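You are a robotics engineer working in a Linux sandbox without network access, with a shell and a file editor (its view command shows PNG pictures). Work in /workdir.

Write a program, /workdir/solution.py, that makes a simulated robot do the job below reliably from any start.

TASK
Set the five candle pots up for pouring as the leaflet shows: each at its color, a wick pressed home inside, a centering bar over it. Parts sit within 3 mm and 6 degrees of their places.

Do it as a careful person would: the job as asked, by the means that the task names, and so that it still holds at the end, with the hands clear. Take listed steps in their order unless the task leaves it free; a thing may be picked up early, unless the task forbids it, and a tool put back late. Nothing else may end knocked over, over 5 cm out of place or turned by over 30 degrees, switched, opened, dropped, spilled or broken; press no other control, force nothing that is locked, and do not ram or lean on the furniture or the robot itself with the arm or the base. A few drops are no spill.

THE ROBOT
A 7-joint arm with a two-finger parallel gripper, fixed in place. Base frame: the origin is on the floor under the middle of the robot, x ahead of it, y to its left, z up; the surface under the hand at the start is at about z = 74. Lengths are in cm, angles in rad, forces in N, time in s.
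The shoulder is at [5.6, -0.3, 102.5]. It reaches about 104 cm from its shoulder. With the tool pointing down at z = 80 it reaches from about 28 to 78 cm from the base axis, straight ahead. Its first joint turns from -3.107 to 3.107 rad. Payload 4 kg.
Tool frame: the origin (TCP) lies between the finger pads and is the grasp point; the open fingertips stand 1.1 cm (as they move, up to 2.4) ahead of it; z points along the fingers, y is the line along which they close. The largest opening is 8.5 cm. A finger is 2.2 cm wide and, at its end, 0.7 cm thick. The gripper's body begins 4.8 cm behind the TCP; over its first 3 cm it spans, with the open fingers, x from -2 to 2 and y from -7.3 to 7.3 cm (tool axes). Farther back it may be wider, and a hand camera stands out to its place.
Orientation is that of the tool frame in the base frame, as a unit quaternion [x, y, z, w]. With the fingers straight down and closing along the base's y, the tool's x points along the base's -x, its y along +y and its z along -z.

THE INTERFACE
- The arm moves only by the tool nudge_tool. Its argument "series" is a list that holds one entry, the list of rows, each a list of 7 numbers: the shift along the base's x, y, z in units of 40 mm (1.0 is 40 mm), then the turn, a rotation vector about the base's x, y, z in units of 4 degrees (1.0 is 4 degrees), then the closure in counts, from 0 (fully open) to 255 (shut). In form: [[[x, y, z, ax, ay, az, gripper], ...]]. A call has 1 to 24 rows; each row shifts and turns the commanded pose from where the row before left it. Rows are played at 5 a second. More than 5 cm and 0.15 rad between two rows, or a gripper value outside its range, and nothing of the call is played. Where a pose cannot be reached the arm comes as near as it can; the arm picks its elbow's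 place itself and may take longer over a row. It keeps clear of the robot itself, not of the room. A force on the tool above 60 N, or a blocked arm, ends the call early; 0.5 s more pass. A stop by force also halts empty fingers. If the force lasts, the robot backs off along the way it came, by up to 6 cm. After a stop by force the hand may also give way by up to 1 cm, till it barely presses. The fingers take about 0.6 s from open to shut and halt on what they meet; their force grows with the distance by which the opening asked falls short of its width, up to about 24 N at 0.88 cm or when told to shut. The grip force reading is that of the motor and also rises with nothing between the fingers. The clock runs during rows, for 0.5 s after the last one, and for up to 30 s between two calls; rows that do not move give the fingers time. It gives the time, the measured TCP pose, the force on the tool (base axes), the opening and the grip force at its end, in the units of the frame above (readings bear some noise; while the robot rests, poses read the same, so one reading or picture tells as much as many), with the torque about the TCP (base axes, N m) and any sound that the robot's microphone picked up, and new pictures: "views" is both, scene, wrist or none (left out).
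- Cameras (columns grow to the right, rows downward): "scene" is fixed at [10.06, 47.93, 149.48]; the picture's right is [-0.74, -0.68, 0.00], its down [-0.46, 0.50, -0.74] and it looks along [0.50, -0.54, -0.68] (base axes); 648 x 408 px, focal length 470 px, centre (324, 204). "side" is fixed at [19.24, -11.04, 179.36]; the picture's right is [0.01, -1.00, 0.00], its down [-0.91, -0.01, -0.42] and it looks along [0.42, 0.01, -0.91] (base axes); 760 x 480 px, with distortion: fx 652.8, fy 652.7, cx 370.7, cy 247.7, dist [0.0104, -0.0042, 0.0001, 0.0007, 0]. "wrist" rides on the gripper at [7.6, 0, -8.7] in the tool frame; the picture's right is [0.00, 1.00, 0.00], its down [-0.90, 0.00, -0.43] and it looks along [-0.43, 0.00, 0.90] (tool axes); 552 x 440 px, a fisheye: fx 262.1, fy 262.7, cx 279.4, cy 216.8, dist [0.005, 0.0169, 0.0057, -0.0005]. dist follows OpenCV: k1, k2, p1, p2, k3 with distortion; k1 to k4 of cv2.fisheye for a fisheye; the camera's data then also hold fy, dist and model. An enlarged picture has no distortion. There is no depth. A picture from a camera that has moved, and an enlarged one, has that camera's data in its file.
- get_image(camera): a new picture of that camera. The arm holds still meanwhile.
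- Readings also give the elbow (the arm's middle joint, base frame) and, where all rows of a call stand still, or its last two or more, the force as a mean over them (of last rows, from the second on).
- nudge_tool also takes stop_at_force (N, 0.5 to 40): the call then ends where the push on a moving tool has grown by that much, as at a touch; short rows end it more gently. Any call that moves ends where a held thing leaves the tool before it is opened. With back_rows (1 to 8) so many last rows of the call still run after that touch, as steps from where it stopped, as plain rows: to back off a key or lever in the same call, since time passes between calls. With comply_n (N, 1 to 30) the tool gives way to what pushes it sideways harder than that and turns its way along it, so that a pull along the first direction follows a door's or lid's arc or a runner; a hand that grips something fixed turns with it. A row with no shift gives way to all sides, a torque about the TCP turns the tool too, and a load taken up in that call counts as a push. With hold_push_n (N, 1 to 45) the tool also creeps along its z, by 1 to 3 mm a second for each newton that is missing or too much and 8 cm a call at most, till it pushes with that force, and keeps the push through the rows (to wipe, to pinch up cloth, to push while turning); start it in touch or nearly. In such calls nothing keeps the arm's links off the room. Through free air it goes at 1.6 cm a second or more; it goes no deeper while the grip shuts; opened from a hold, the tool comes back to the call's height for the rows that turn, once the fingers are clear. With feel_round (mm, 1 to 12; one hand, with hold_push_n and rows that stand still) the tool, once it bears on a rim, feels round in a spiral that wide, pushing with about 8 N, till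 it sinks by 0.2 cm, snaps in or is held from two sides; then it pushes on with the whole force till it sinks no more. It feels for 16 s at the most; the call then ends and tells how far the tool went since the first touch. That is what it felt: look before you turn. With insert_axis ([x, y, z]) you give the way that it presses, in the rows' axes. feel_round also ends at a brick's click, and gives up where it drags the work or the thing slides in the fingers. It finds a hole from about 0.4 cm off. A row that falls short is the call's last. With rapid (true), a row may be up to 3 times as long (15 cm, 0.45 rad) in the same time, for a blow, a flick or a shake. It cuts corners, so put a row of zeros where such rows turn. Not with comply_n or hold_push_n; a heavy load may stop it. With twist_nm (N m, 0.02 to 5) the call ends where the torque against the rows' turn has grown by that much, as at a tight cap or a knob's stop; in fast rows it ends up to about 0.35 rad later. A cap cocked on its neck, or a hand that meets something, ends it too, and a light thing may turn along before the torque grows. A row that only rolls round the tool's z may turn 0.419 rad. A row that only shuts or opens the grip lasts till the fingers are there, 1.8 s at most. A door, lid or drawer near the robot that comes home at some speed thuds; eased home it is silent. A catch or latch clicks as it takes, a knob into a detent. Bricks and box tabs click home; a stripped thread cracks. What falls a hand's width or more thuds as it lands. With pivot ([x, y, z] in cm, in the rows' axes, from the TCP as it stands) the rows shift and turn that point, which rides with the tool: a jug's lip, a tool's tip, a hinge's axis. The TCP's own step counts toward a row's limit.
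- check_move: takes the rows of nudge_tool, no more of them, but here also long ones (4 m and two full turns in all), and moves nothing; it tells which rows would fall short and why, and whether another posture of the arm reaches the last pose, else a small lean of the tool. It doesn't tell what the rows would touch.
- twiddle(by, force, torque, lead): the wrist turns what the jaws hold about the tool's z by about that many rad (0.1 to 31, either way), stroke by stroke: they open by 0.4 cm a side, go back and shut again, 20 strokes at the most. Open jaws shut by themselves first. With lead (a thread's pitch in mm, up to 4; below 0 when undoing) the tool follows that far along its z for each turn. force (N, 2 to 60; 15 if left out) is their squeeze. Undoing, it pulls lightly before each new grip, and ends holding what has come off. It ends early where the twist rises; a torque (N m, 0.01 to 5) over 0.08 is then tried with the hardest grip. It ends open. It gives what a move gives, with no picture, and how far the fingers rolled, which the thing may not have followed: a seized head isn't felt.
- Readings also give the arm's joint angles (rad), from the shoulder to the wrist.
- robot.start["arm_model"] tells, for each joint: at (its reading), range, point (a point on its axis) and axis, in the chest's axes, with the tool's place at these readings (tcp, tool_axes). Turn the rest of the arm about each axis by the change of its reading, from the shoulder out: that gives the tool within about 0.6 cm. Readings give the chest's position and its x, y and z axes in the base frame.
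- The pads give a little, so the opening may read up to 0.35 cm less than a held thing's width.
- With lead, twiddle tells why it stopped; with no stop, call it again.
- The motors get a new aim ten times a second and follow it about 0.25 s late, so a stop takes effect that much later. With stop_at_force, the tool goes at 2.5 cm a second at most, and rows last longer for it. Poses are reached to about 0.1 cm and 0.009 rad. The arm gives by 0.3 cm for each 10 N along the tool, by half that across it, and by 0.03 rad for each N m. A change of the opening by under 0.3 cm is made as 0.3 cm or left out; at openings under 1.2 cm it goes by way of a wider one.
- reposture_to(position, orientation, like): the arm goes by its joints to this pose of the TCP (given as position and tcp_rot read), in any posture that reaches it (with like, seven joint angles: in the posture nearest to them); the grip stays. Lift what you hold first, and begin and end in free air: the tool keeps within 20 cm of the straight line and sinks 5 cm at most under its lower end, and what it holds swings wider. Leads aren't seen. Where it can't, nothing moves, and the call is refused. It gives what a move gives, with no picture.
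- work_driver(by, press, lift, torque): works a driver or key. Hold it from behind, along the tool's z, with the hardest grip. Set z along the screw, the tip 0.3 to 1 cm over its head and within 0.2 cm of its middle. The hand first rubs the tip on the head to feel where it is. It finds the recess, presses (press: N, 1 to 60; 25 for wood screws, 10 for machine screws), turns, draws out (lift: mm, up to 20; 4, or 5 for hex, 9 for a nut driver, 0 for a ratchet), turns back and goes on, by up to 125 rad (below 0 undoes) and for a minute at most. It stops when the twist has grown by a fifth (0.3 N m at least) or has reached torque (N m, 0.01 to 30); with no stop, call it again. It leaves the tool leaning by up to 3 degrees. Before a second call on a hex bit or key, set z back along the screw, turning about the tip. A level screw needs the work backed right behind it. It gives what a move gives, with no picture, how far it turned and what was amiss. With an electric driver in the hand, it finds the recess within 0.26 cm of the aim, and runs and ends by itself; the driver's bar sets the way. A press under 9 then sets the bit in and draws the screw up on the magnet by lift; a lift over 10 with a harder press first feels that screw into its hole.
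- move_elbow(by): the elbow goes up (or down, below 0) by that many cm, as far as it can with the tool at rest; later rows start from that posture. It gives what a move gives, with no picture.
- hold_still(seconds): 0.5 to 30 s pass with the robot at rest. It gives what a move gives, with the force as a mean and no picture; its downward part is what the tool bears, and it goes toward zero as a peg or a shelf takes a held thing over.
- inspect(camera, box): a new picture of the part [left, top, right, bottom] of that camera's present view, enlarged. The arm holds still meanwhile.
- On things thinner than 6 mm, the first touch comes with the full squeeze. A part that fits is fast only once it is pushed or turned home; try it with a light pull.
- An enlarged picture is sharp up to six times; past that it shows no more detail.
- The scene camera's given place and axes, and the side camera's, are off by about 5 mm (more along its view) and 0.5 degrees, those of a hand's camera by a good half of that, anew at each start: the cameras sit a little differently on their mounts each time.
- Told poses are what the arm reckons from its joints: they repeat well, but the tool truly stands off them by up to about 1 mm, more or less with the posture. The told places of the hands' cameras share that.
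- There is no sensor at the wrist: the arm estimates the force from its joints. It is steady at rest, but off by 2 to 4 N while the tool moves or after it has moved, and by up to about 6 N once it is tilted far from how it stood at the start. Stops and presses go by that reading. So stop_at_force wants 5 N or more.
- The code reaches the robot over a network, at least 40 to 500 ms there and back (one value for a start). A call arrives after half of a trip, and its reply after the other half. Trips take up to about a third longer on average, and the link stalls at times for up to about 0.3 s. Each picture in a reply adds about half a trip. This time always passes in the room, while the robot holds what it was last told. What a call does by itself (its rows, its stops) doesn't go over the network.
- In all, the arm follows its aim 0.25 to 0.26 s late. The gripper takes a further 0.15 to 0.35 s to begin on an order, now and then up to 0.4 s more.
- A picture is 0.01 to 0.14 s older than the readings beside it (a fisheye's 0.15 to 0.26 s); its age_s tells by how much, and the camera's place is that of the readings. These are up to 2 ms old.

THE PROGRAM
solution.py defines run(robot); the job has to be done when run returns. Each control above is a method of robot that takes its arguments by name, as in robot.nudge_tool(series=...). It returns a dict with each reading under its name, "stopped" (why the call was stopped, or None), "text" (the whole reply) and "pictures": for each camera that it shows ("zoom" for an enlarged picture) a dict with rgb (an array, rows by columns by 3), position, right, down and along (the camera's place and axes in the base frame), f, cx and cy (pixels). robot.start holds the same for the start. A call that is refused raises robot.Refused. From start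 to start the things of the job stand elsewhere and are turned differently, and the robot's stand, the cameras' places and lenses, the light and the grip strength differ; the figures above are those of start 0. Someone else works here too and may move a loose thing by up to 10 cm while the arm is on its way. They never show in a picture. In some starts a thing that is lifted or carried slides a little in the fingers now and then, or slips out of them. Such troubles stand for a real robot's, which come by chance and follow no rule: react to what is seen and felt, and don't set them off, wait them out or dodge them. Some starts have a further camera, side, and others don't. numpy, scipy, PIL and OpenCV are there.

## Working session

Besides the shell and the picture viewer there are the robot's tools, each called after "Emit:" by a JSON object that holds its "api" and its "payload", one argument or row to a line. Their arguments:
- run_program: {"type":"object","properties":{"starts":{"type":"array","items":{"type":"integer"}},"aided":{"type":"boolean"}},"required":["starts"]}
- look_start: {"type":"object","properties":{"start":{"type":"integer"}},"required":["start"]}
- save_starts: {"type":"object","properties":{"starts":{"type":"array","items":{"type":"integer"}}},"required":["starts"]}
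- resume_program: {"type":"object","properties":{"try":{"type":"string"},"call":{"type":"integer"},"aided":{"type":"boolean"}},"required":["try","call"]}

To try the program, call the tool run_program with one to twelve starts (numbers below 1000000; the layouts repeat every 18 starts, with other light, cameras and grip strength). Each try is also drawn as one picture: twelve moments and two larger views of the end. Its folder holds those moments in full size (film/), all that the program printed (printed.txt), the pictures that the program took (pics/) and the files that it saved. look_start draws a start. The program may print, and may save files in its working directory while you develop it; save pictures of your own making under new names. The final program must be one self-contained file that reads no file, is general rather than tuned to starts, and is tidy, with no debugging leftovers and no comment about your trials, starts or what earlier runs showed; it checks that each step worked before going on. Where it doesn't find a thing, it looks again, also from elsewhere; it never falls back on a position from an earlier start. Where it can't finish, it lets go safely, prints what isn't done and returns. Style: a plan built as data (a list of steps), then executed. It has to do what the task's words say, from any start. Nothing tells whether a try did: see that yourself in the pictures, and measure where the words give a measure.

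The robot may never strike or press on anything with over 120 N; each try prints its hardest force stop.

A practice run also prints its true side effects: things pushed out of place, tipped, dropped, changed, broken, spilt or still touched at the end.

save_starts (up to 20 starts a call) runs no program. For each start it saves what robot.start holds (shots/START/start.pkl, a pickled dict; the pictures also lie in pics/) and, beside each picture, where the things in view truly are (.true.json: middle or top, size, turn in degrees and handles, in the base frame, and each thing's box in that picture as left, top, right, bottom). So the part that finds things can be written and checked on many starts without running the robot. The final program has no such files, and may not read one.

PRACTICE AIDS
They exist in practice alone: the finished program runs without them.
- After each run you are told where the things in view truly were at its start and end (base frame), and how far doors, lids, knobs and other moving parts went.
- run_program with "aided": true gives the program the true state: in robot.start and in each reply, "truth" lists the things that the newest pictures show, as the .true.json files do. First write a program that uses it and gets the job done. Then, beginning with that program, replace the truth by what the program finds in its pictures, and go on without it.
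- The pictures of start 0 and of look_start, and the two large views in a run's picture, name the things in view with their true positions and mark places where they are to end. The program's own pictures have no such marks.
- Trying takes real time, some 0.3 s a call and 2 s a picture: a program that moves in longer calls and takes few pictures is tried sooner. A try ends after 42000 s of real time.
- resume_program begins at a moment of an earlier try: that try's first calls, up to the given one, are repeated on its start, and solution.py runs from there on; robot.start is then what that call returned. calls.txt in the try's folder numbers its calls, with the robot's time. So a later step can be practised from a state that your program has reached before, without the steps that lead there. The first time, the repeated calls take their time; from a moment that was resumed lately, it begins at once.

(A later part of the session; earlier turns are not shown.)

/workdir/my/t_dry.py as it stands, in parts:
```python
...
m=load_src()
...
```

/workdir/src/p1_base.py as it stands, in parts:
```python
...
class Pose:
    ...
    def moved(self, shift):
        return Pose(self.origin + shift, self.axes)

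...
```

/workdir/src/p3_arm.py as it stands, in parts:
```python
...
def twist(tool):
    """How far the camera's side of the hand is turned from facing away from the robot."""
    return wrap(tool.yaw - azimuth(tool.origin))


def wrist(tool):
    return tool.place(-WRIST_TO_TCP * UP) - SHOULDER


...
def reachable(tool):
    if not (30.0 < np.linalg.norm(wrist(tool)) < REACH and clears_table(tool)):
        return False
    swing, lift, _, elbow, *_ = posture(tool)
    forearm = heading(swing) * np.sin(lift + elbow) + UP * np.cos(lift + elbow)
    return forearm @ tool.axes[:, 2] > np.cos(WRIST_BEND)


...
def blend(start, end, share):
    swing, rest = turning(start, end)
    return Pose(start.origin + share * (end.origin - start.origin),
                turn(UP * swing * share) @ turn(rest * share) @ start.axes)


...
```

```bash
cd /workdir && cat src/p2_find.py src/p5_fallen.py
```

```text
# ---------------------------------------------------------------- the board, the wick stand and the leaflet

# The board's pose is the middle of its middle socket at the height of its top, with x pointing to its back.

def label_middle(index):
    return np.array([-LABEL_AHEAD, (index - 2) * SOCKET_PITCH, 0.0])


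def label_edges(middle, side):
    long, short = middle + side * X * LABEL_WIDTH / 2, middle + side * Y * LABEL_LENGTH / 2
    return joined(segment(long - 2.2 * Y, long + 2.2 * Y, side * X, DARKER, 8),
                  segment(short - 0.45 * X, short + 0.45 * X, side * Y, DARKER, 5))


LABELS = joined(*(label_edges(label_middle(index), side) for index in range(5) for side in (-1, 1)))
ON_TABLE = (1.0, 1.0, 0, 0, 0, 0.1)


def find_board(view):
    """The board, a dark strip with five differently coloured labels, and these colours; or None."""
    plan = view.plan(TABLE_Z + BOARD_TOP, 0.3)
    dark = np.where(plan.valid, plan.light < -0.4, 0.5)
    half = BOARD_HALF_LENGTH

    def score_at(yaw):
        return (1.5 * box_mean(dark, plan.step, yaw, (BOARD_FRONT, BOARD_BACK), (-half, half))
                - box_mean(dark, plan.step, yaw, (BOARD_FRONT - 1.5, BOARD_BACK + 1.5), (-half - 2, half + 2)))

    for guess in best_matches(plan, score_at, np.arange(-np.pi / 2, np.pi / 2, 0.04), 0.3, 2.5)[:3]:
        board, _ = fit_pose([(view, LABELS)], guess, ON_TABLE, (0.7, 0.5))
        colours = [view.colour(board.place(label_middle(index) + np.linspace(-2 * Y, 2 * Y, 7))) for index in range(5)]
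        if set(colours) == COLOURS:
            return board, colours
    return None


def calibrate(views, board):
    """The board's pose and the camera's mount that explain the labels in all views, and the misfit left."""
    spread = np.array([1, 1, 0.05, 0.4, 0.4, 0.4, 0.01, 0.01, 0.01])

    def posed(numbers):
        return level(board.origin + [numbers[0], numbers[1], 0], board.yaw + numbers[2])

    def misfits(numbers):
        return np.concatenate([misfit(view.remount(numbers[3:]), LABELS, posed(numbers), edges)[edges.found]
                               for view, edges in zip(views, found)])

    best = np.zeros(9)
    for reach in (1.2, 0.7, 0.4, 0.2, 0.12):
        found = [find_edges(view.remount(best[3:]), LABELS, posed(best), reach) for view in views]
        best = least_squares(lambda numbers: np.append(softened(misfits(numbers) * 4 / reach), numbers / spread),
                             best, x_scale=spread, max_nfev=20).x
    return posed(best), best[3:], float(np.median(np.abs(misfits(best))))


def find_leaflet(view):
    """The leaflet's pose (the middle of its lower edge, x to the back), or None."""
    plan = view.plan(TABLE_Z, 0.4)
    white = (plan.warm < -0.25) & (plan.light > -0.3)
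    paper = plan.valid * (white * 1.0 - ((np.abs(plan.warm) < 0.2) & (plan.light > -0.6)))
    half = LEAFLET_WIDTH / 2

    def score_at(yaw):
        return (box_mean(paper, plan.step, yaw, (0, 2.5), (-half, half))
                - box_mean(paper, plan.step, yaw, (-2, 2.5), (-half - 4, half + 4)))

    return next((pose for pose in best_matches(plan, score_at, np.arange(-0.8, 0.8, 0.04), 0.8, 50)
                 if view.clear(pose.place([(-half - 1) * Y, (half + 1) * Y])).all()), None)


def beech(plan):
    """Where a plan shows bare wood, and how much redder than the table it is there, as the stand and bars are."""
    wooden = plan.valid & (np.abs(plan.warm - 0.08) < 0.25) & (plan.light > -0.65) & (np.abs(plan.red) < 0.25)
    return wooden, np.where(wooden, np.clip(plan.red, -0.06, 0.14), 0.02)


def find_stand(view):
    """The wick stand's pose (the middle of its top, x along it), or None."""
    plan = view.plan(TABLE_Z + STAND_TOP, 0.4)
    _, red = beech(plan)
    long, wide = STAND_LENGTH / 2, STAND_WIDTH / 2

    def score_at(yaw):
        def mean(along, across):
            return box_mean(red, plan.step, yaw, along, across)

        return (np.minimum(mean((-long, long), (1.0, wide)) - mean((-long, long), (wide + 0.3, wide + 1.8)),
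                           mean((-long, long), (-wide, -1.0)) - mean((-long, long), (-wide - 1.8, -wide - 0.3)))
                + 0.3 * np.minimum(mean((long - 1.5, long), (-wide, wide)) - mean((long, long + 2), (-wide, wide)),
                                   mean((-long, 1.5 - long), (-wide, wide)) - mean((-long - 2, -long), (-wide, wide))))

    return next((pose for pose in best_matches(plan, score_at, np.arange(0, np.pi, 0.06), 0.038, 50)
                 if view.clear(pose.place([(-long - 1) * X, (long + 1) * X])).all()), None)


# ---------------------------------------------------------------- pots

# A pot's pose is the middle of its rim, with z pointing out of it.
POT_RIM = joined(circle(-0.08, POT_BORE, ANY, 48), circle(-0.08, POT_RADIUS, ANY, 48))
POT_FOOT = circle(0.08 - POT_HEIGHT, POT_RADIUS, ANY, 48)


def pot_outline(eye):
    """What a camera at that place sees of the rim, the foot and the two sides."""
    facing = np.arccos(min(POT_RADIUS / apart(eye, UP), 1.0))
    pieces = []
    for z, in_sight, whole in ((-0.08, eye[2] > 0, POT_RIM), (0.08 - POT_HEIGHT, eye[2] < -POT_HEIGHT, POT_FOOT)):
        if in_sight:
            pieces.append(whole)
        elif facing > 0.8:
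            edge = circle(z, POT_RADIUS, ANY, 96)
            pieces.append(only(edge, edge.normals @ heading(bearing(eye)) > np.cos(facing)))
    for side in (-1, 1) if facing > 0.8 else ():
        out = heading(bearing(eye) + side * facing)
        pieces.append(segment(POT_RADIUS * out - 3.0 * UP, POT_RADIUS * out - 5.8 * UP, out, ANY, 8))
    return joined(*pieces)


def find_pots(view):
    """The pose and colour of each pot that stands on the table."""
    plan = view.plan(TABLE_Z + POT_HEIGHT, 0.2)
    light = cv2.GaussianBlur(plan.light, (0, 0), 0.5)
    rise = ring(light, 2.62, plan.step) - ring(light, 2.1, plan.step)
    score = np.mean(rise / (np.abs(rise) + 0.1), axis=0) * plan.valid
    pots = []
    for index in peaks(score, 0.72, 15):
        pose = level(plan.points[index])
        rim = pose.place(circle_points(2.6))
        colour = view.colour(pose.place(circle_points(2.0)))
        if colour and view.clear(rim).all() and (colour != "cream" or view.colour(rim) == "cream"):
            pots.append((pose, colour))
    return pots


# ---------------------------------------------------------------- wicks

# A wick's pose is the middle of its tab's top, with z pointing along the wick.

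def wick_outline(eye):
    return circle(0.0, TAB_RADIUS, ANY, 48)


def wick_contour(eye):
    """The tab, the sides of the wick and its end."""
    out = heading(bearing(eye) + np.pi / 2)
    end = (WICK_LENGTH - TAB_TOP) * UP
    return joined(circle(-TAB_TOP / 2, TAB_RADIUS, ANY, 24), segment(end - 0.05 * out, end + 0.05 * out, UP, ANY, 4),
                  *(segment(side * WICK_RADIUS * out + UP, side * WICK_RADIUS * out + 9 * UP, side * out, ANY, 14)
                    for side in (-1, 1)))


def find_tabs(view):
    """The pose of each wick in the stand, by its grey tab with wood round it."""
    plan = view.plan(TABLE_Z + STAND_FLOOR + TAB_TOP, 0.15)
    grey = np.clip(-plan.warm / 0.35, 0, 1) * plan.valid
    score = ring(grey, 0.65, plan.step, 12).mean(0) * ring(beech(plan)[0], 1.7, plan.step, 12).mean(0)
    score = cv2.GaussianBlur(score, (0, 0), 1.5)
    return [level(plan.points[index]) for index in peaks(score, 0.68, 15)]


# ---------------------------------------------------------------- bars

# A bar's pose is the middle of its top, with x pointing along it.
BAR_MOUTH = circle(0.0, BAR_HOLE, LIGHTER, 24)


def bar_outline(eye):
    """The hole, the edges of the top, and the lower edges of the faces that the camera sees."""
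    parts = [BAR_MOUTH]
    for out, half, along, count in [(side * X, BAR_LENGTH / 2, 0.7 * Y, 8) for side in (-1, 1)] + [
            (side * Y, BAR_WIDTH / 2, 3.5 * X, 16) for side in (-1, 1)]:
        for drop in (0.0, BAR_HEIGHT - BAR_LUG)[:2 if eye @ out - half > 0.15 * eye[2] else 1]:
            middle = half * out - drop * UP
            parts.append(segment(middle - along, middle + along, out, ANY, count))
    return joined(*parts)


def box_edges(eye, middle, half):
    """The edges of those faces of a box that the camera sees."""
    sight, spans, pieces = unit(eye - middle), np.diag(half), []
    for index, first, second in itertools.product(range(3), (-1, 1), (-1, 1)):
        along, a, b = spans[index] - 0.1 * unit(spans[index]), first * spans[index - 1], second * spans[index - 2]
        if max(sight @ unit(a), sight @ unit(b)) > 0.15:
            count = int(2 + 4 * half[index])
            pieces.append(segment(middle + a + b - along, middle + a + b + along, unit(a + b), ANY, count))
    return joined(*pieces)


def bar_contour(eye):
    """What a camera on any side sees of the body, the hole and the lugs."""
    body = BAR_HEIGHT - BAR_LUG
    pieces = [box_edges(eye, -body / 2 * UP, (BAR_LENGTH / 2, BAR_WIDTH / 2, body / 2))]
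    height = unit(eye)[2]
    if abs(height) > 0.4:
        pieces.append(circle(0.0 if height > 0 else -body, BAR_HOLE, LIGHTER, 12))
    if height < 0.25:
        for side in (-1, 1):
            lug = box_edges(eye, side * LUG_PLACE * X - (body + BAR_LUG / 2) * UP, LUG_HALF)
            pieces.append(only(lug, lug.points[:, 2] < 0.01 - BAR_HEIGHT))
    return joined(*pieces)


def find_bars(view):
    """The pose of each bar that lies on the table with its hole showing."""
    plan = view.plan(TABLE_Z + BAR_HEIGHT, 0.2)
    wooden, red = beech(plan)
    hole = ring(plan.light, 0.62, plan.step, 8).min(0) - cv2.GaussianBlur(plan.light, (0, 0), 0.7)
    bars = []
    for index in peaks(hole * plan.valid, 0.1, 5):
        scores = {yaw: bar_contrast(wooden, red, index, yaw, plan.step) for yaw in np.arange(0, np.pi, 0.04)}
        yaw = max(scores, key=scores.get)
        if scores[yaw] > 0.02:
            guess = level(plan.points[index], yaw)
            outline = bar_outline(guess.local(view.camera.origin))
            bars.append(fit_pose([(view, outline)], guess, ON_TABLE, (0.3, 0.15))[0])
    return bars


def bar_contrast(wooden, red, index, yaw, step):
    """How much redder than what lies round it a bar-shaped patch of bare wood is."""
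    def mean(image, along, across):
        grid = np.mgrid[along[0]:along[1]:12j, across[0]:across[1]:5j].reshape(2, -1)
        at = np.array(index)[:, None] + turn(UP * yaw)[:2, :2] @ grid / step
        return ndimage.map_coordinates(image, at, float, order=1, mode="nearest").mean()

    halves = [((-3.6, -0.6), (-0.7, 0.7)), ((0.6, 3.6), (-0.7, 0.7))]
    if min(mean(wooden, *half) for half in halves) < 0.85:
        return 0.0
    return (min(mean(red, *half) for half in halves)
            - 0.6 * max(mean(red, (-3.6, 3.6), span) for span in ((-2.6, -1.5), (1.5, 2.6)))
            - 0.4 * max(mean(red, span, (-0.7, 0.7)) for span in ((-5.5, -4.4), (4.4, 5.5))))


# ---------------------------------------------------------------- parts that lie anyhow

# The spans of redness, warmth and lightness, against the table, in which each thing's colour lies.
TONES = {"blue": ((-0.9, -3.0, -3.0), (0.0, -0.35, -0.4)), "teal": ((-3.0, -1.4, -3.0), (-0.35, -0.2, 0.0)),
         "red": ((0.27, -1.0, -3.0), (3.0, 3.0, 0.0)), "yellow": ((0.0, 0.45, -3.0), (0.3, 3.0, 0.2)),
         "cream": ((-0.2, -0.35, -1.2), (-0.01, -0.04, 0.2)), "bar": ((0.025, -0.1, -1.5), (0.25, 0.4, 0.3)),
         "wick": ((-1.0, -1.0, -1.5), (0.3, -0.04, 1.0))}
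VOXEL, SEARCH_SPAN = 0.2, 17.0
ANYHOW = (0.6, 0.6, 0.6, 0.2, 0.2, 0.2)


def likeness(view, part):
    """How much each pixel looks like the part, from -1 to 1; a wick is also a thin light line."""
    rgb = cv2.GaussianBlur(view.rgb, (0, 0), 0.7)
    tones = np.stack([tone(rgb) - tone(view.table) for tone in (redness, warmth, lightness)], -1)
    low, high = TONES[part.colour if isinstance(part, Pot) else part.name]
    image = (np.minimum(tones - low, high - tones) / [0.025, 0.06, 0.15]).min(-1)
    if isinstance(part, Wick):
        ridge = cv2.morphologyEx(np.log(rgb[..., 2] + 12), cv2.MORPH_TOPHAT, np.ones((8, 8), np.uint8))
        image = np.minimum(image, ridge / 0.08 - 1)
    return np.clip(image, -1, 1).astype(np.float32)


def evidence(view, part, room):
    """The likeness, but nothing against the part where a pot may hide it, and nothing where its like is known."""
    def covered(shapes):
        mask = np.zeros(image.shape, np.uint8)
        for points in shapes:
            uv = view.project(points[view.camera.local(points)[:, 2] > 0])
            if len(uv) > 1:
                cv2.fillConvexPoly(mask, cv2.convexHull(uv.astype(np.int32)), 1)
        return cv2.dilate(mask, np.ones((5, 5), np.uint8)) > 0

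    image = likeness(view, part)
    others = [other for other in room.parts if other is not part]
    pots = [other for other in others if isinstance(other, Pot)]
    behind_pot = covered(pot.solid().skin() for pot in pots)
    alike = [other.solid() for other in others if type(other) is type(part)] + room.leaflet_solids()
    alike = [solid.skin() for solid in alike + room.stand_solids() * isinstance(part, Bar)]
    if isinstance(part, Wick):
        rim = circle_points(2.65, 32)
        alike += [pot.pose.place(pair) for pot in pots for pair in zip(rim, np.roll(rim, 1, 0))]
    if not isinstance(part, Pot):
        dark = lightness(view.rgb) < lightness(view.table) - 0.45
        image[covered([room.board_solid().skin()]) & ~behind_pot & dark & (image > 0)] = 0
    image[covered(alike) | (behind_pot & (image < 0))] = 0
    return image


def edginess(view):
    """How much of an edge there is at each pixel, from 0 to 1."""
    image = cv2.GaussianBlur(np.sqrt(view.rgb), (0, 0), 0.9)
    slope = np.linalg.norm(np.dstack(np.gradient(image, axis=(0, 1))), axis=-1)
    return np.tanh(slope / 0.6).astype(np.float32)


def climb(score, middles, reach):
    """The best middle and turn that many random climbs from the given middles come to."""
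    random, count = np.random.default_rng(0), len(middles)
    turns = Rotation.from_quat(random.normal(size=(count, 4)))
    scores = score(middles, turns)
    for spread in np.geomspace(1.0, 0.05, 90):
        steps = random.normal(size=(2, count, 3)) * spread * random.uniform(size=(count, 1))
        moved, turned = middles + turns.apply(steps[0] * reach), turns * Rotation.from_rotvec(steps[1] / 2)
        middles, turns = np.concatenate([middles, moved]), Rotation.concatenate([turns, turned])
        scores = np.append(scores, score(moved, turned))
        kept = scores.reshape(2, count).argmax(0) * count + np.arange(count)
        count = max(int(0.93 * count), 600)
        kept = np.resize(kept[np.argsort(-scores[kept])][:int(0.93 * count)], count)
        middles, turns, scores = middles[kept], turns[kept], scores[kept]
    return Pose(middles[0], turns[0].as_matrix()), scores[0]


def find_fallen(part, views, room, near):
    """Poses near a place at which the part's body and edges agree with all views; the best and lowest first."""
    corner = at_height(near - SEARCH_SPAN, TABLE_Z - 0.4)
    grid = corner + np.moveaxis(np.mgrid[:2 * SEARCH_SPAN:VOXEL, :2 * SEARCH_SPAN:VOXEL, :13:VOXEL], 0, -1)
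    volume = np.zeros((2, *grid.shape[:3]), np.float32)
    for view in views:
        image = np.dstack([evidence(view, part, room), edginess(view)])
        for index, points in enumerate(grid):
            volume[:, index] += np.moveaxis(view.sample(view.project(points), image), -1, 0) * view.clear(points)
    volume /= max(len(views), 1)
    low = grid[0, 0, :, 2] < TABLE_Z + SOCKET_FLOOR + POT_FLOOR
    volume[0][..., low] -= 2 * (room.board_solid().distance(grid[:, :, low]) < -0.5)

    def score(middles, turns):
        axes = turns.as_matrix().transpose(0, 2, 1)
        body, edges = (ndimage.map_coordinates(values, (middles[:, None] + probes @ axes - corner).T / VOXEL,
                                               order=1, cval=-1).mean(0) for values, probes in zip(volume, part.probes))
        return body + part.edge_weight * (edges - 0.7) - 0.03 * (middles[:, 2] - TABLE_Z)

    for _ in range(3):
        spots = volume[0] > 0.2
        if not spots.any():
            return
        chance = (volume[0][spots].astype(float) - 0.2) ** 2
        middles = np.random.default_rng(0).choice(grid[spots], 20000, p=chance / chance.sum())
        pose, best = climb(score, middles, 0.3 + 0.4 * part.probes[0].max(0))
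        find_fallen.score = best
        if best < 0.2:
            return
        pose = pose @ level(-part.middle)
        yield pose
        volume[0][spots] *= part.solid(pose).distance(grid[spots]) > 0


def sights_of(part, pose, views, solids):
    """Each view that shows some of the part, with the edges that no solid hides from it."""
    for view in views:
        outline = part.contour(pose.local(view.camera.origin))
        rays = np.linspace(pose.place(outline.points), view.camera.origin, 40)
        free = np.all([solid.distance(rays) > -0.2 for solid in solids], axis=(0, 1))
        if free.sum() > 5:
            yield view, only(outline, free)


def fit_fallen(part, views, room, guess):
    """The pose near a guess, whichever way round, that fits close pictures best, or None."""
    solids = [room.board_solid(), *room.stand_solids(),
              *(other.solid() for other in room.parts if isinstance(other, Pot) and other is not part)]
    middle, best, most = level(part.middle), None, 5.0
    fit_fallen.fits = []
    for flip in part.flips:
        pose, borne = guess @ middle @ flip @ middle.inverse, np.zeros(1)
        for reaches in ((0.6, 0.3), (0.2, 0.1, 0.06)):
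            if sights := list(sights_of(part, pose, views, solids)):
                pose, borne = fit_pose(sights, pose, ANYHOW, reaches)
        fit_fallen.fits.append((pose, borne))
        if (borne - 0.5).sum() > most and borne.mean() > 0.55:
            best, most = pose, (borne - 0.5).sum()
    return best
```

```bash
cd /workdir && cat my/t_grip.py; cat my/lg.sh; ls runs
```

```text
from t_dry import *
import t_dry,falls,os
K={'pot':m.Pot,'wick':m.Wick,'bar':m.Bar}
cache=pickle.load(open('poses.pkl','rb')) if os.path.exists('poses.pkl') else {}
for r in sys.argv[1:]:
  seen=set()
  for i,c in enumerate(falls.cases(r)):
    t=c['truth']
    if t['tilt']<3 or tuple(t['centre']) in seen: continue
    seen.add(tuple(t['centre'])); R=falls.room(c['entries'][0],m)
    part=K[c['kind']](m.level(c['at']),c['colour'] if c['kind']=='pot' else None)
    if (r,i) not in cache:
        V=[falls.view(e,m) for e in c['entries'] if e['pic'].get('model')=='fisheye'][:4]; Z=[falls.view(e,m) for e in c['entries'] if e['pic'].get('model')!='fisheye'][:4]
        g=next(m.find_fallen(part,V,R,c['at'])); p=m.fit_fallen(part,Z or V,R,g) or g; cache[r,i]=(p.origin,p.axes)
    part.pose=m.Pose(*cache[r,i]); R.parts.append(part)
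    J=t_dry.J=m.Job.__new__(m.Job); J.arm=FakeArm(); J.room=R; J.load=J.stray=None
    out=f"{r[2:]} {c['kind']} {t['centre']} {t['tilt']}/{np.degrees(part.pose.lean):.0f} top->{np.degrees(m.bearing(part.pose.axes[:,2])):.0f}"; t0=time.process_time()
    try:
        for k in range(4):
            _,g=J.choose_grip([part]); J.arm.opening=g.opening; J.arm.w=g.width
            J.travel(m.within_reach(g.tool.moved(part.lift*m.UP))); J.close_on(part,g)
            out+=f" | c{g.cost:.1f} tw{m.twist(g.tool):.1f} t{np.pi-g.tool.lean:.2f} w{g.width}"
            J.set_aside(); out+=f" > tw{m.twist(J.arm.aim):.1f} t{np.pi-J.arm.aim.lean:.2f} lean{np.degrees(part.pose.lean):.0f}"
            if part.stands_ready(): break
    except m.Mishap as e: out+=' !! '+str(e)
    print(out,'%.1fs'%(time.process_time()-t0))
pickle.dump(cache,open('poses.pkl','wb'))
#!/bin/sh
# usage: lg.sh RUN FROMCALL TOCALL
awk -v a=$2 -v b=$3 '{ if ($1 ~ /^[0-9]+$/) n=$1; if (n+0>=a && n+0<=b) print }' /workdir/runs/$1/log.txt | sed 's/stopped in row/STOP/; s/; the commanded.*//; s/the force on the tool changed by as much as was asked/force/; s/{.stop_at_force.: \([0-9]*\)}/saf\1/; s/ candle pot//; s/centering //; s/tabbed //' | cut -c1-170
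002_start0
003_start0
004_start0
005_start0
006_start0
007_start0
008_start18
008_start19
008_start20
008_start21
008_start22
008_start23
008_start24
008_start25
008_start26
009_start27
009_start28
009_start29
009_start30
009_start31
009_start32
009_start33
009_start34
009_start35
010_start0
011_start0
011_start1
011_start2
012_start3
012_start4
012_start5
012_start6
012_start7
012_start8
013_start0
013_start10
013_start11
013_start12
013_start3
013_start4
013_start8
013_start9
014_start0
014_start3
015_start13
015_start14
015_start15
015_start16
015_start17
015_start8
016_start1
016_start2
016_start5
017_start6
017_start7
017_start9
018_start7
```

```bash
cd /workdir && cat my/t_dry.py my/falls.py my/pic.py; cd my && time python t_grip.py ../runs/016_start1 ../runs/016_start2 ../runs/016_start5 ../runs/017_start6 ../runs/017_start7 ../runs/017_start9 ../runs/018_start7 2>&1 | tail -30
```

```text
# dry run of the planning (no pictures, ideal arm) over the true layouts
from data import *
import time
m=load_src()
class FakeArm(m.Arm):
    def __init__(s): s.aim=m.lookout(0,48,0); s.opening=8.53; s.heard='snap'; s.rows=0; s.touched=False; s.trace=[]; s.w=8.53
    tool=property(lambda s:s.aim); width=property(lambda s:max(s.opening,s.w if s.opening<0.1 else 0))
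    def play(s,poses,**o):
        for p in poses:
            assert np.linalg.norm(p.origin-s.aim.origin)<5 and np.linalg.norm(m.rotation_vector(p.axes@s.aim.axes.T))<0.15
            if not m.reachable(p): print('   unreachable row',p.origin,np.linalg.norm(m.wrist(p)))
            s.aim=p; s.trace.append((p,J.load))
        s.rows+=len(poses); s.heard='snap'
    def view(s): return None
def room_of(s):
    T=layout(s); P={}
    import re
    for t in T:
        if not any(t['name']==k[0] and m.apart(t['centre'],k[1])<1 for k in P): P[(t['name'],tuple(t['centre']))]=t
    L=survey(18+s); views=[m.View(e['pic'] if 'pic' in e else e,np.zeros(6)) for e in L] if 0 else None
    return list(P.values())
if __name__=='__main__':
  for s in map(int,sys.argv[1:]):
    L=survey(18+s); pics=[e['pic'] if isinstance(e,dict) else e[1] for e in L]
    views=[m.View(p,np.zeros(6)) for p in pics]
    b,c=next(filter(None,map(m.find_board,views))); room=m.Room(b,c)
    for v in views: room.update(v)
    J=m.Job.__new__(m.Job); J.arm=FakeArm(); J.room=room; J.load=J.stray=None; J.checked=set()
    room.update=lambda v:list(room.parts); J.measure=lambda *a:True; J.upsets=0; J.check_load=lambda:None
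    co=J.close_on
    def close_on(p,g): J.arm.w=g.width; co(p,g)
    J.close_on=close_on
    t=time.process_time(); n=[len(room.loose(k)) for k in (m.Pot,m.Wick,m.Bar)]
    im=np.full((600,1300,3),255,np.uint8); px=lambda p:(int((62-p[1])*9),int((100-p[0])*9))
    for so in room.solids(): cv2.polylines(im,[cv2.convexHull(np.array([px(p) for p in so.skin()]))],True,(0,0,0))
    for st in m.make_plan(room):
        if st.needs and not J.done(st.needs,st.colour): print('skip',st.words); continue
        try: st.action(J,st.colour)
        except m.Mishap as e: print(s,st.colour,st.words,e); J.load=None
    for (a,l),(b,_) in zip(J.arm.trace,J.arm.trace[1:]):
        if l: cv2.line(im,px(a.origin),px(b.origin),tuple(int(x) for x in cv2.applyColorMap(np.uint8([[np.clip((a.origin[2]-76)*14,0,255)]]),cv2.COLORMAP_JET)[0,0]),2)
    cv2.imwrite('a.png',im)
    print(s,n,'rows',J.arm.rows,'cpu %.0f'%(time.process_time()-t))
# collects fallen-part cases (look_round views after a mishap) from aided runs
from data import *
import re
def cases(run):
    L=pickle.load(open(f'/workdir/runs/{run}/log2.pkl','rb')); out=[]; cur=None; tag=''
    for l in open(f'/workdir/runs/{run}/log.txt'):
        if (k:=re.search(r'nudge.*? t\d+ (\[.*?\])',l)) and cur is None: pos=eval(k[1])
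        if l.startswith('=='): cur=None; tag=l.split()[1:]
        elif l.startswith('  - tidy'): cur=dict(drop=pos,run=run,tag=tag,entries=[]); out.append(cur)
        elif l.startswith('  -') and 'locate' not in l: cur=None
        elif cur is not None and (k:=re.match(r'\d+ \w+ pic (\d+)',l)): cur['entries'].append(L[int(k[1])])
    for c in out:
        c['kind']={'seat_pot':'pot','press_wick':'wick','lay_bar':'bar'}[c['tag'][0]]; c['colour']=c['tag'][1]
        e=c['entries'][0]; key={'pot':c['colour']+' candle','wick':'tabbed','bar':'bar'}[c['kind']]
        T={tuple(t['centre']):t for e_ in c['entries'] for t in e_['truth'] or [] if key in t['name']}
        mid={'pot':-3.1,'wick':4.6,'bar':-0.7}
        known=[o+ax[:,2]*mid[n] for n,(o,ax),_,_ in e['room']['parts'] if n==c['kind']]
        W=[e for e in c['entries'] if e['pic'].get('model')=='fisheye'][:3]; c['at']=at=(np.array(W[0]['read']['position'])+W[-1]['read']['position'])/2; U=[t for t in T.values() if min([np.linalg.norm(k-t['centre']) for k in known]+[99])>1.2]
        c['truth']=min(U,key=lambda t:np.hypot(*(at-t['centre'])[:2])) if U else None
    return [c for c in out if c['truth']]
def view(e,m):
    return m.View(dict(e['pic'],rgb=cv2.imdecode(e['pic']['rgb'],1)),e['mount'])
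def room(e,m):
    r=e['room']; P=lambda t:t and m.Pose(*t); R=m.Room(P(r['board']),r['colours']); R.stand=P(r['stand']); R.leaflet=P(r['leaflet'])
    R.parts=[{'pot':m.Pot,'wick':m.Wick,'bar':m.Bar}[n](P(p),c,pl) for n,p,c,pl in r['parts']]; return R
if __name__=='__main__':
    m=load_src(); ims=[]
    for run in sys.argv[1:]:
        for c in cases(run):
            t=c['truth']; print(run,c['tag'],t['centre'],t['yaw'],t['tilt'],len(c['entries']))
            for e in c['entries'][:4]:
                v=view(e,m); u,w=v.project(np.array(t['centre'])).astype(int); p=cv2.copyMakeBorder(v.rgb[...,::-1].astype(np.uint8),300,300,300,300,0)
                u,w=np.clip(u,-200,700),np.clip(w,-200,600)
                ims.append(cv2.resize(p[w+240:w+360,u+240:u+360],None,fx=1.6,fy=1.6,interpolation=cv2.INTER_CUBIC))
            ims+=[np.zeros_like(ims[-1])]*(-len(ims)%4)
    cv2.imwrite('a.png',mosaic(ims,8))
# usage: pic.py RUN n1 n2 ... (pic indices) ; writes my/a.png with fits overlaid
from data import *
m=load_src()
run=sys.argv[1]; L=pickle.load(open(f'/workdir/runs/{run}/log2.pkl','rb'))
def view(e,m=m):
    p=dict(e['pic'],rgb=cv2.imdecode(e['pic']['rgb'],1)); return m.View(p,e['mount'])
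if __name__=='__main__':
    ims=[]
    for a in sys.argv[2:]:
        e=L[int(a)]; v=view(e)
        items=[({'pot':m.Pot,'wick':m.Wick,'bar':m.Bar}[o].outline(m.Pose(p,ax).local(v.camera.origin)),m.Pose(p,ax)) for o,p,ax,b in sorted(e['fits'],key=lambda f:-f[3])[:1]]
        ims.append(overlay(m,v,items,1.0,f"{a} n{e['n']}"))
    cv2.imwrite('/workdir/my/a.png',mosaic(ims,min(len(ims),3) if len(ims)!=4 else 2))
/runs/016_start1 wick [77.5, -10.1, 75.2] 103/101 top->-4 | c2.5 tw0.1 t0.15 w0.32 > tw1.6 t0.34 lean90 | c1.2 tw-1.5 t0.80 w0.32 > tw-1.2 t0.77 lean0 0.8s
/runs/016_start1 bar [66.5, -29.3, 74.9] 90/68 top->-14 | c2.5 tw0.2 t0.20 w7.6 > tw1.6 t0.18 lean90 | c2.0 tw-1.6 t0.90 w7.6 !! there is no clear way 0.5s
/runs/016_start1 bar [66.8, 13.2, 74.9] 90/91 top->130 | c4.2 tw0.5 t0.05 w1.4 > tw1.6 t0.05 lean0 0.8s
/runs/016_start2 wick [69.1, -27.4, 74.6] 95/94 top->-67 | c2.1 tw-0.7 t0.00 w0.32 > tw1.6 t0.08 lean90 | c1.2 tw-1.5 t0.80 w0.32 !! there is no clear way 0.9s
/runs/016_start2 wick [65.8, -14.3, 76.2] 99/81 top->134 | c1.3 tw-0.6 t0.50 w0.32 !! there is no clear way 0.9s
/runs/016_start5 wick [73.4, -12.7, 75.5] 96/95 top->17 | c1.9 tw0.5 t0.20 w0.32 > tw1.6 t0.29 lean90 | c1.2 tw-1.5 t0.80 w0.32 > tw-0.0 t0.77 lean0 1.1s
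/runs/016_start5 bar [50.2, -9.0, 75.0] 56/57 top->-74 | c3.8 tw0.5 t0.15 w1.4 > tw1.6 t0.14 lean0 0.4s
/runs/017_start6 wick [58.2, 1.0, 79.8] 31/31 top->158 | c0.3 tw-0.4 t0.25 w0.32 > tw-0.0 t0.30 lean0 0.2s
   unreachable row [ 42.8   -20.905  74.14 ] 32.412513995451135
   unreachable row [ 42.8   -20.905  73.995] 32.4507085063669
   unreachable row [ 42.8   -20.905  73.995] 32.4507085063669
   unreachable row [ 42.8   -20.905  73.995] 32.4507085063669
/runs/017_start6 bar [66.0, -30.7, 74.9] 90/88 top->-33 | c2.4 tw-0.1 t0.00 w7.6 > tw1.6 t0.03 lean90 | c1.9 tw1.6 t0.70 w7.6 > tw0.8 t0.87 lean0 0.4s
   unreachable row [ 43.005 -26.168  74.14 ] 34.84998112592934
   unreachable row [ 43.005 -26.168  73.995] 34.88550707009533
   unreachable row [ 43.005 -26.168  73.995] 34.88550707009533
   unreachable row [ 43.005 -26.168  73.995] 34.88550707009533
/runs/017_start6 bar [50.1, -27.0, 74.9] 90/90 top->142 | c3.2 tw-0.1 t0.75 w7.6 > tw1.6 t0.75 lean90 | c1.9 tw-1.5 t0.70 w7.6 > tw0.8 t0.87 lean0 0.5s
/runs/017_start7 pot [77.0, 34.8, 76.7] 90/91 top->18 !! there is no room for the fingers 0.1s
   unreachable row [ 47.317 -34.801  74.14 ] 31.495019743429093
   unreachable row [ 47.317 -34.801  73.995] 31.5343255469158
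   unreachable row [ 47.317 -34.801  73.995] 31.5343255469158
   unreachable row [ 47.317 -34.801  73.995] 31.5343255469158
/runs/017_start7 bar [44.5, -25.0, 74.9] 90/89 top->117 | c2.4 tw-0.5 t0.00 w7.6 > tw1.6 t0.02 lean90 | c1.9 tw-1.5 t0.70 w7.6 > tw-0.0 t0.87 lean0 0.5s
/runs/017_start9 pot [84.6, 27.8, 76.8] 90/92 top->18 | c2.1 tw-0.0 t0.45 w5.6 > tw1.6 t0.48 lean90 | c1.0 tw-1.6 t0.80 w5.6 !! there is no clear way 0.4s
/runs/018_start7 wick [62.9, -6.3, 76.3] 73/73 top->-172 | c2.1 tw0.2 t0.05 w0.32 > tw1.5 t0.25 lean90 | c1.2 tw-1.5 t0.75 w0.32 > tw1.2 t0.82 lean0 1.3s
real	1m1.474s
user	1m0.661s
sys	0m0.870s
```

```bash
cd /workdir/my && cat > t_tmp.py <<'EOF'
import t_dry
from t_dry import *
fw=m.find_way
def dbg(start,goal,skin,relief,headroom,cruise,loaded):
    try: return fw(start,goal,skin,relief,headroom,cruise,loaded)
    except m.Mishap:
        print('start',start.origin,m.twist(start),start.axes[:,2],'goal',goal.origin,m.twist(goal),goal.axes[:,2],m.reachable(goal))
        for s in np.linspace(0,1,9):
            p=m.blend(start,goal,s); print('  ',p.origin,np.linalg.norm(m.wrist(p)).round(1),m.reachable(p),m.reachable(p.moved(5*m.UP)),m.reachable(p.moved(10*m.UP)))
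        raise
m.find_way=dbg
sys.argv=['x','../runs/016_start1','../runs/016_start2','../runs/017_start9']
exec(open('t_grip.py').read())
EOF
python t_tmp.py
```

```text
/runs/016_start1 wick [77.5, -10.1, 75.2] 103/101 top->-4 | c2.5 tw0.1 t0.15 w0.32 > tw1.6 t0.34 lean90 | c1.2 tw-1.5 t0.80 w0.32 > tw-1.2 t0.77 lean0 0.8s
start [ 54.691 -25.536  75.832] -1.5585688556856947 [-0.355 -0.698 -0.622] goal [ 54.516 -27.267  77.634] -0.7879836587216325 [-0.166  0.599 -0.783] True
   [ 54.691 -25.536  75.832] 60.3 True True True
   [ 54.669 -25.753  76.057] 56.6 True True True
   [ 54.647 -25.969  76.283] 54.1 True True True
   [ 54.625 -26.185  76.508] 53.3 True True True
   [ 54.603 -26.401  76.733] 54.3 True True True
   [ 54.582 -26.618  76.958] 56.9 True True True
   [ 54.56  -26.834  77.183] 60.8 True True True
   [ 54.538 -27.05   77.409] 65.5 True True True
   [ 54.516 -27.267  77.634] 70.6 True True False
/runs/016_start1 bar [66.5, -29.3, 74.9] 90/68 top->-14 | c2.5 tw0.2 t0.20 w7.6 > tw1.6 t0.18 lean90 | c2.0 tw-1.6 t0.90 w7.6 !! there is no clear way 0.5s
/runs/016_start1 bar [66.8, 13.2, 74.9] 90/91 top->130 | c4.2 tw0.5 t0.05 w1.4 > tw1.6 t0.05 lean0 0.7s
start [ 43.927 -26.034  76.527] -1.5400307620707299 [-0.388 -0.604 -0.697] goal [ 45.468 -27.001  81.878] -4.440892098500626e-16 [-0.575  0.393 -0.717] False
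   [ 43.927 -26.034  76.527] 50.7 True True True
   [ 44.119 -26.155  77.196] 45.7 True True True
   [ 44.312 -26.276  77.865] 43.2 True True True
   [ 44.505 -26.397  78.534] 43.8 True True True
   [ 44.697 -26.518  79.203] 47.2 True True True
   [ 44.89  -26.639  79.872] 52.5 True True True
   [ 45.082 -26.76   80.54 ] 58.5 True True True
   [ 45.275 -26.88   81.209] 64.4 True True True
   [ 45.468 -27.001  81.878] 69.4 False False False
/runs/016_start2 wick [69.1, -27.4, 74.6] 95/94 top->-67 | c2.1 tw-0.7 t0.00 w0.32 > tw1.6 t0.08 lean90 | c1.2 tw-1.5 t0.80 w0.32 !! there is no clear way 0.9s
start [ 65.24  -13.741  77.904] -0.5696268148443475 [ 0.335 -0.343 -0.878] goal [ 46.69  -29.11   83.184] -0.7790144094241409 [-0.134  0.779 -0.612] False
   [ 65.24  -13.741  77.904] 49.0 True True True
   [ 62.922 -15.662  78.564] 51.5 True True True
   [ 60.603 -17.583  79.224] 54.3 True True True
   [ 58.284 -19.504  79.884] 57.1 True True True
   [ 55.965 -21.425  80.544] 59.9 True True True
   [ 53.646 -23.346  81.204] 62.7 True True True
   [ 51.328 -25.267  81.864] 65.2 True True True
   [ 49.009 -27.189  82.524] 67.5 True True False
   [ 46.69  -29.11   83.184] 69.6 False False False
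/runs/016_start2 wick [65.8, -14.3, 76.2] 99/81 top->134 | c1.3 tw-0.6 t0.50 w0.32 !! there is no clear way 0.8s
start [47.316 36.272 76.826] -1.5620713227510503 [ 0.478 -0.535 -0.697] goal [48.068 35.457 80.226] 0.7996670698658308 [-0.049 -0.695 -0.717] False
   [47.316 36.272 76.826] 59.3 True True True
   [47.41  36.17  77.251] 52.5 True True True
   [47.504 36.068 77.676] 49.3 True True True
   [47.598 35.966 78.101] 50.4 True True True
   [47.692 35.865 78.526] 55.0 True True True
   [47.786 35.763 78.951] 61.0 True True True
   [47.88  35.661 79.376] 66.5 True True True
   [47.974 35.559 79.801] 70.3 True True False
   [48.068 35.457 80.226] 71.7 False False False
/runs/017_start9 pot [84.6, 27.8, 76.8] 90/92 top->18 | c2.1 tw-0.0 t0.45 w5.6 > tw1.6 t0.48 lean90 | c1.0 tw-1.6 t0.80 w5.6 !! there is no clear way 0.4s
```

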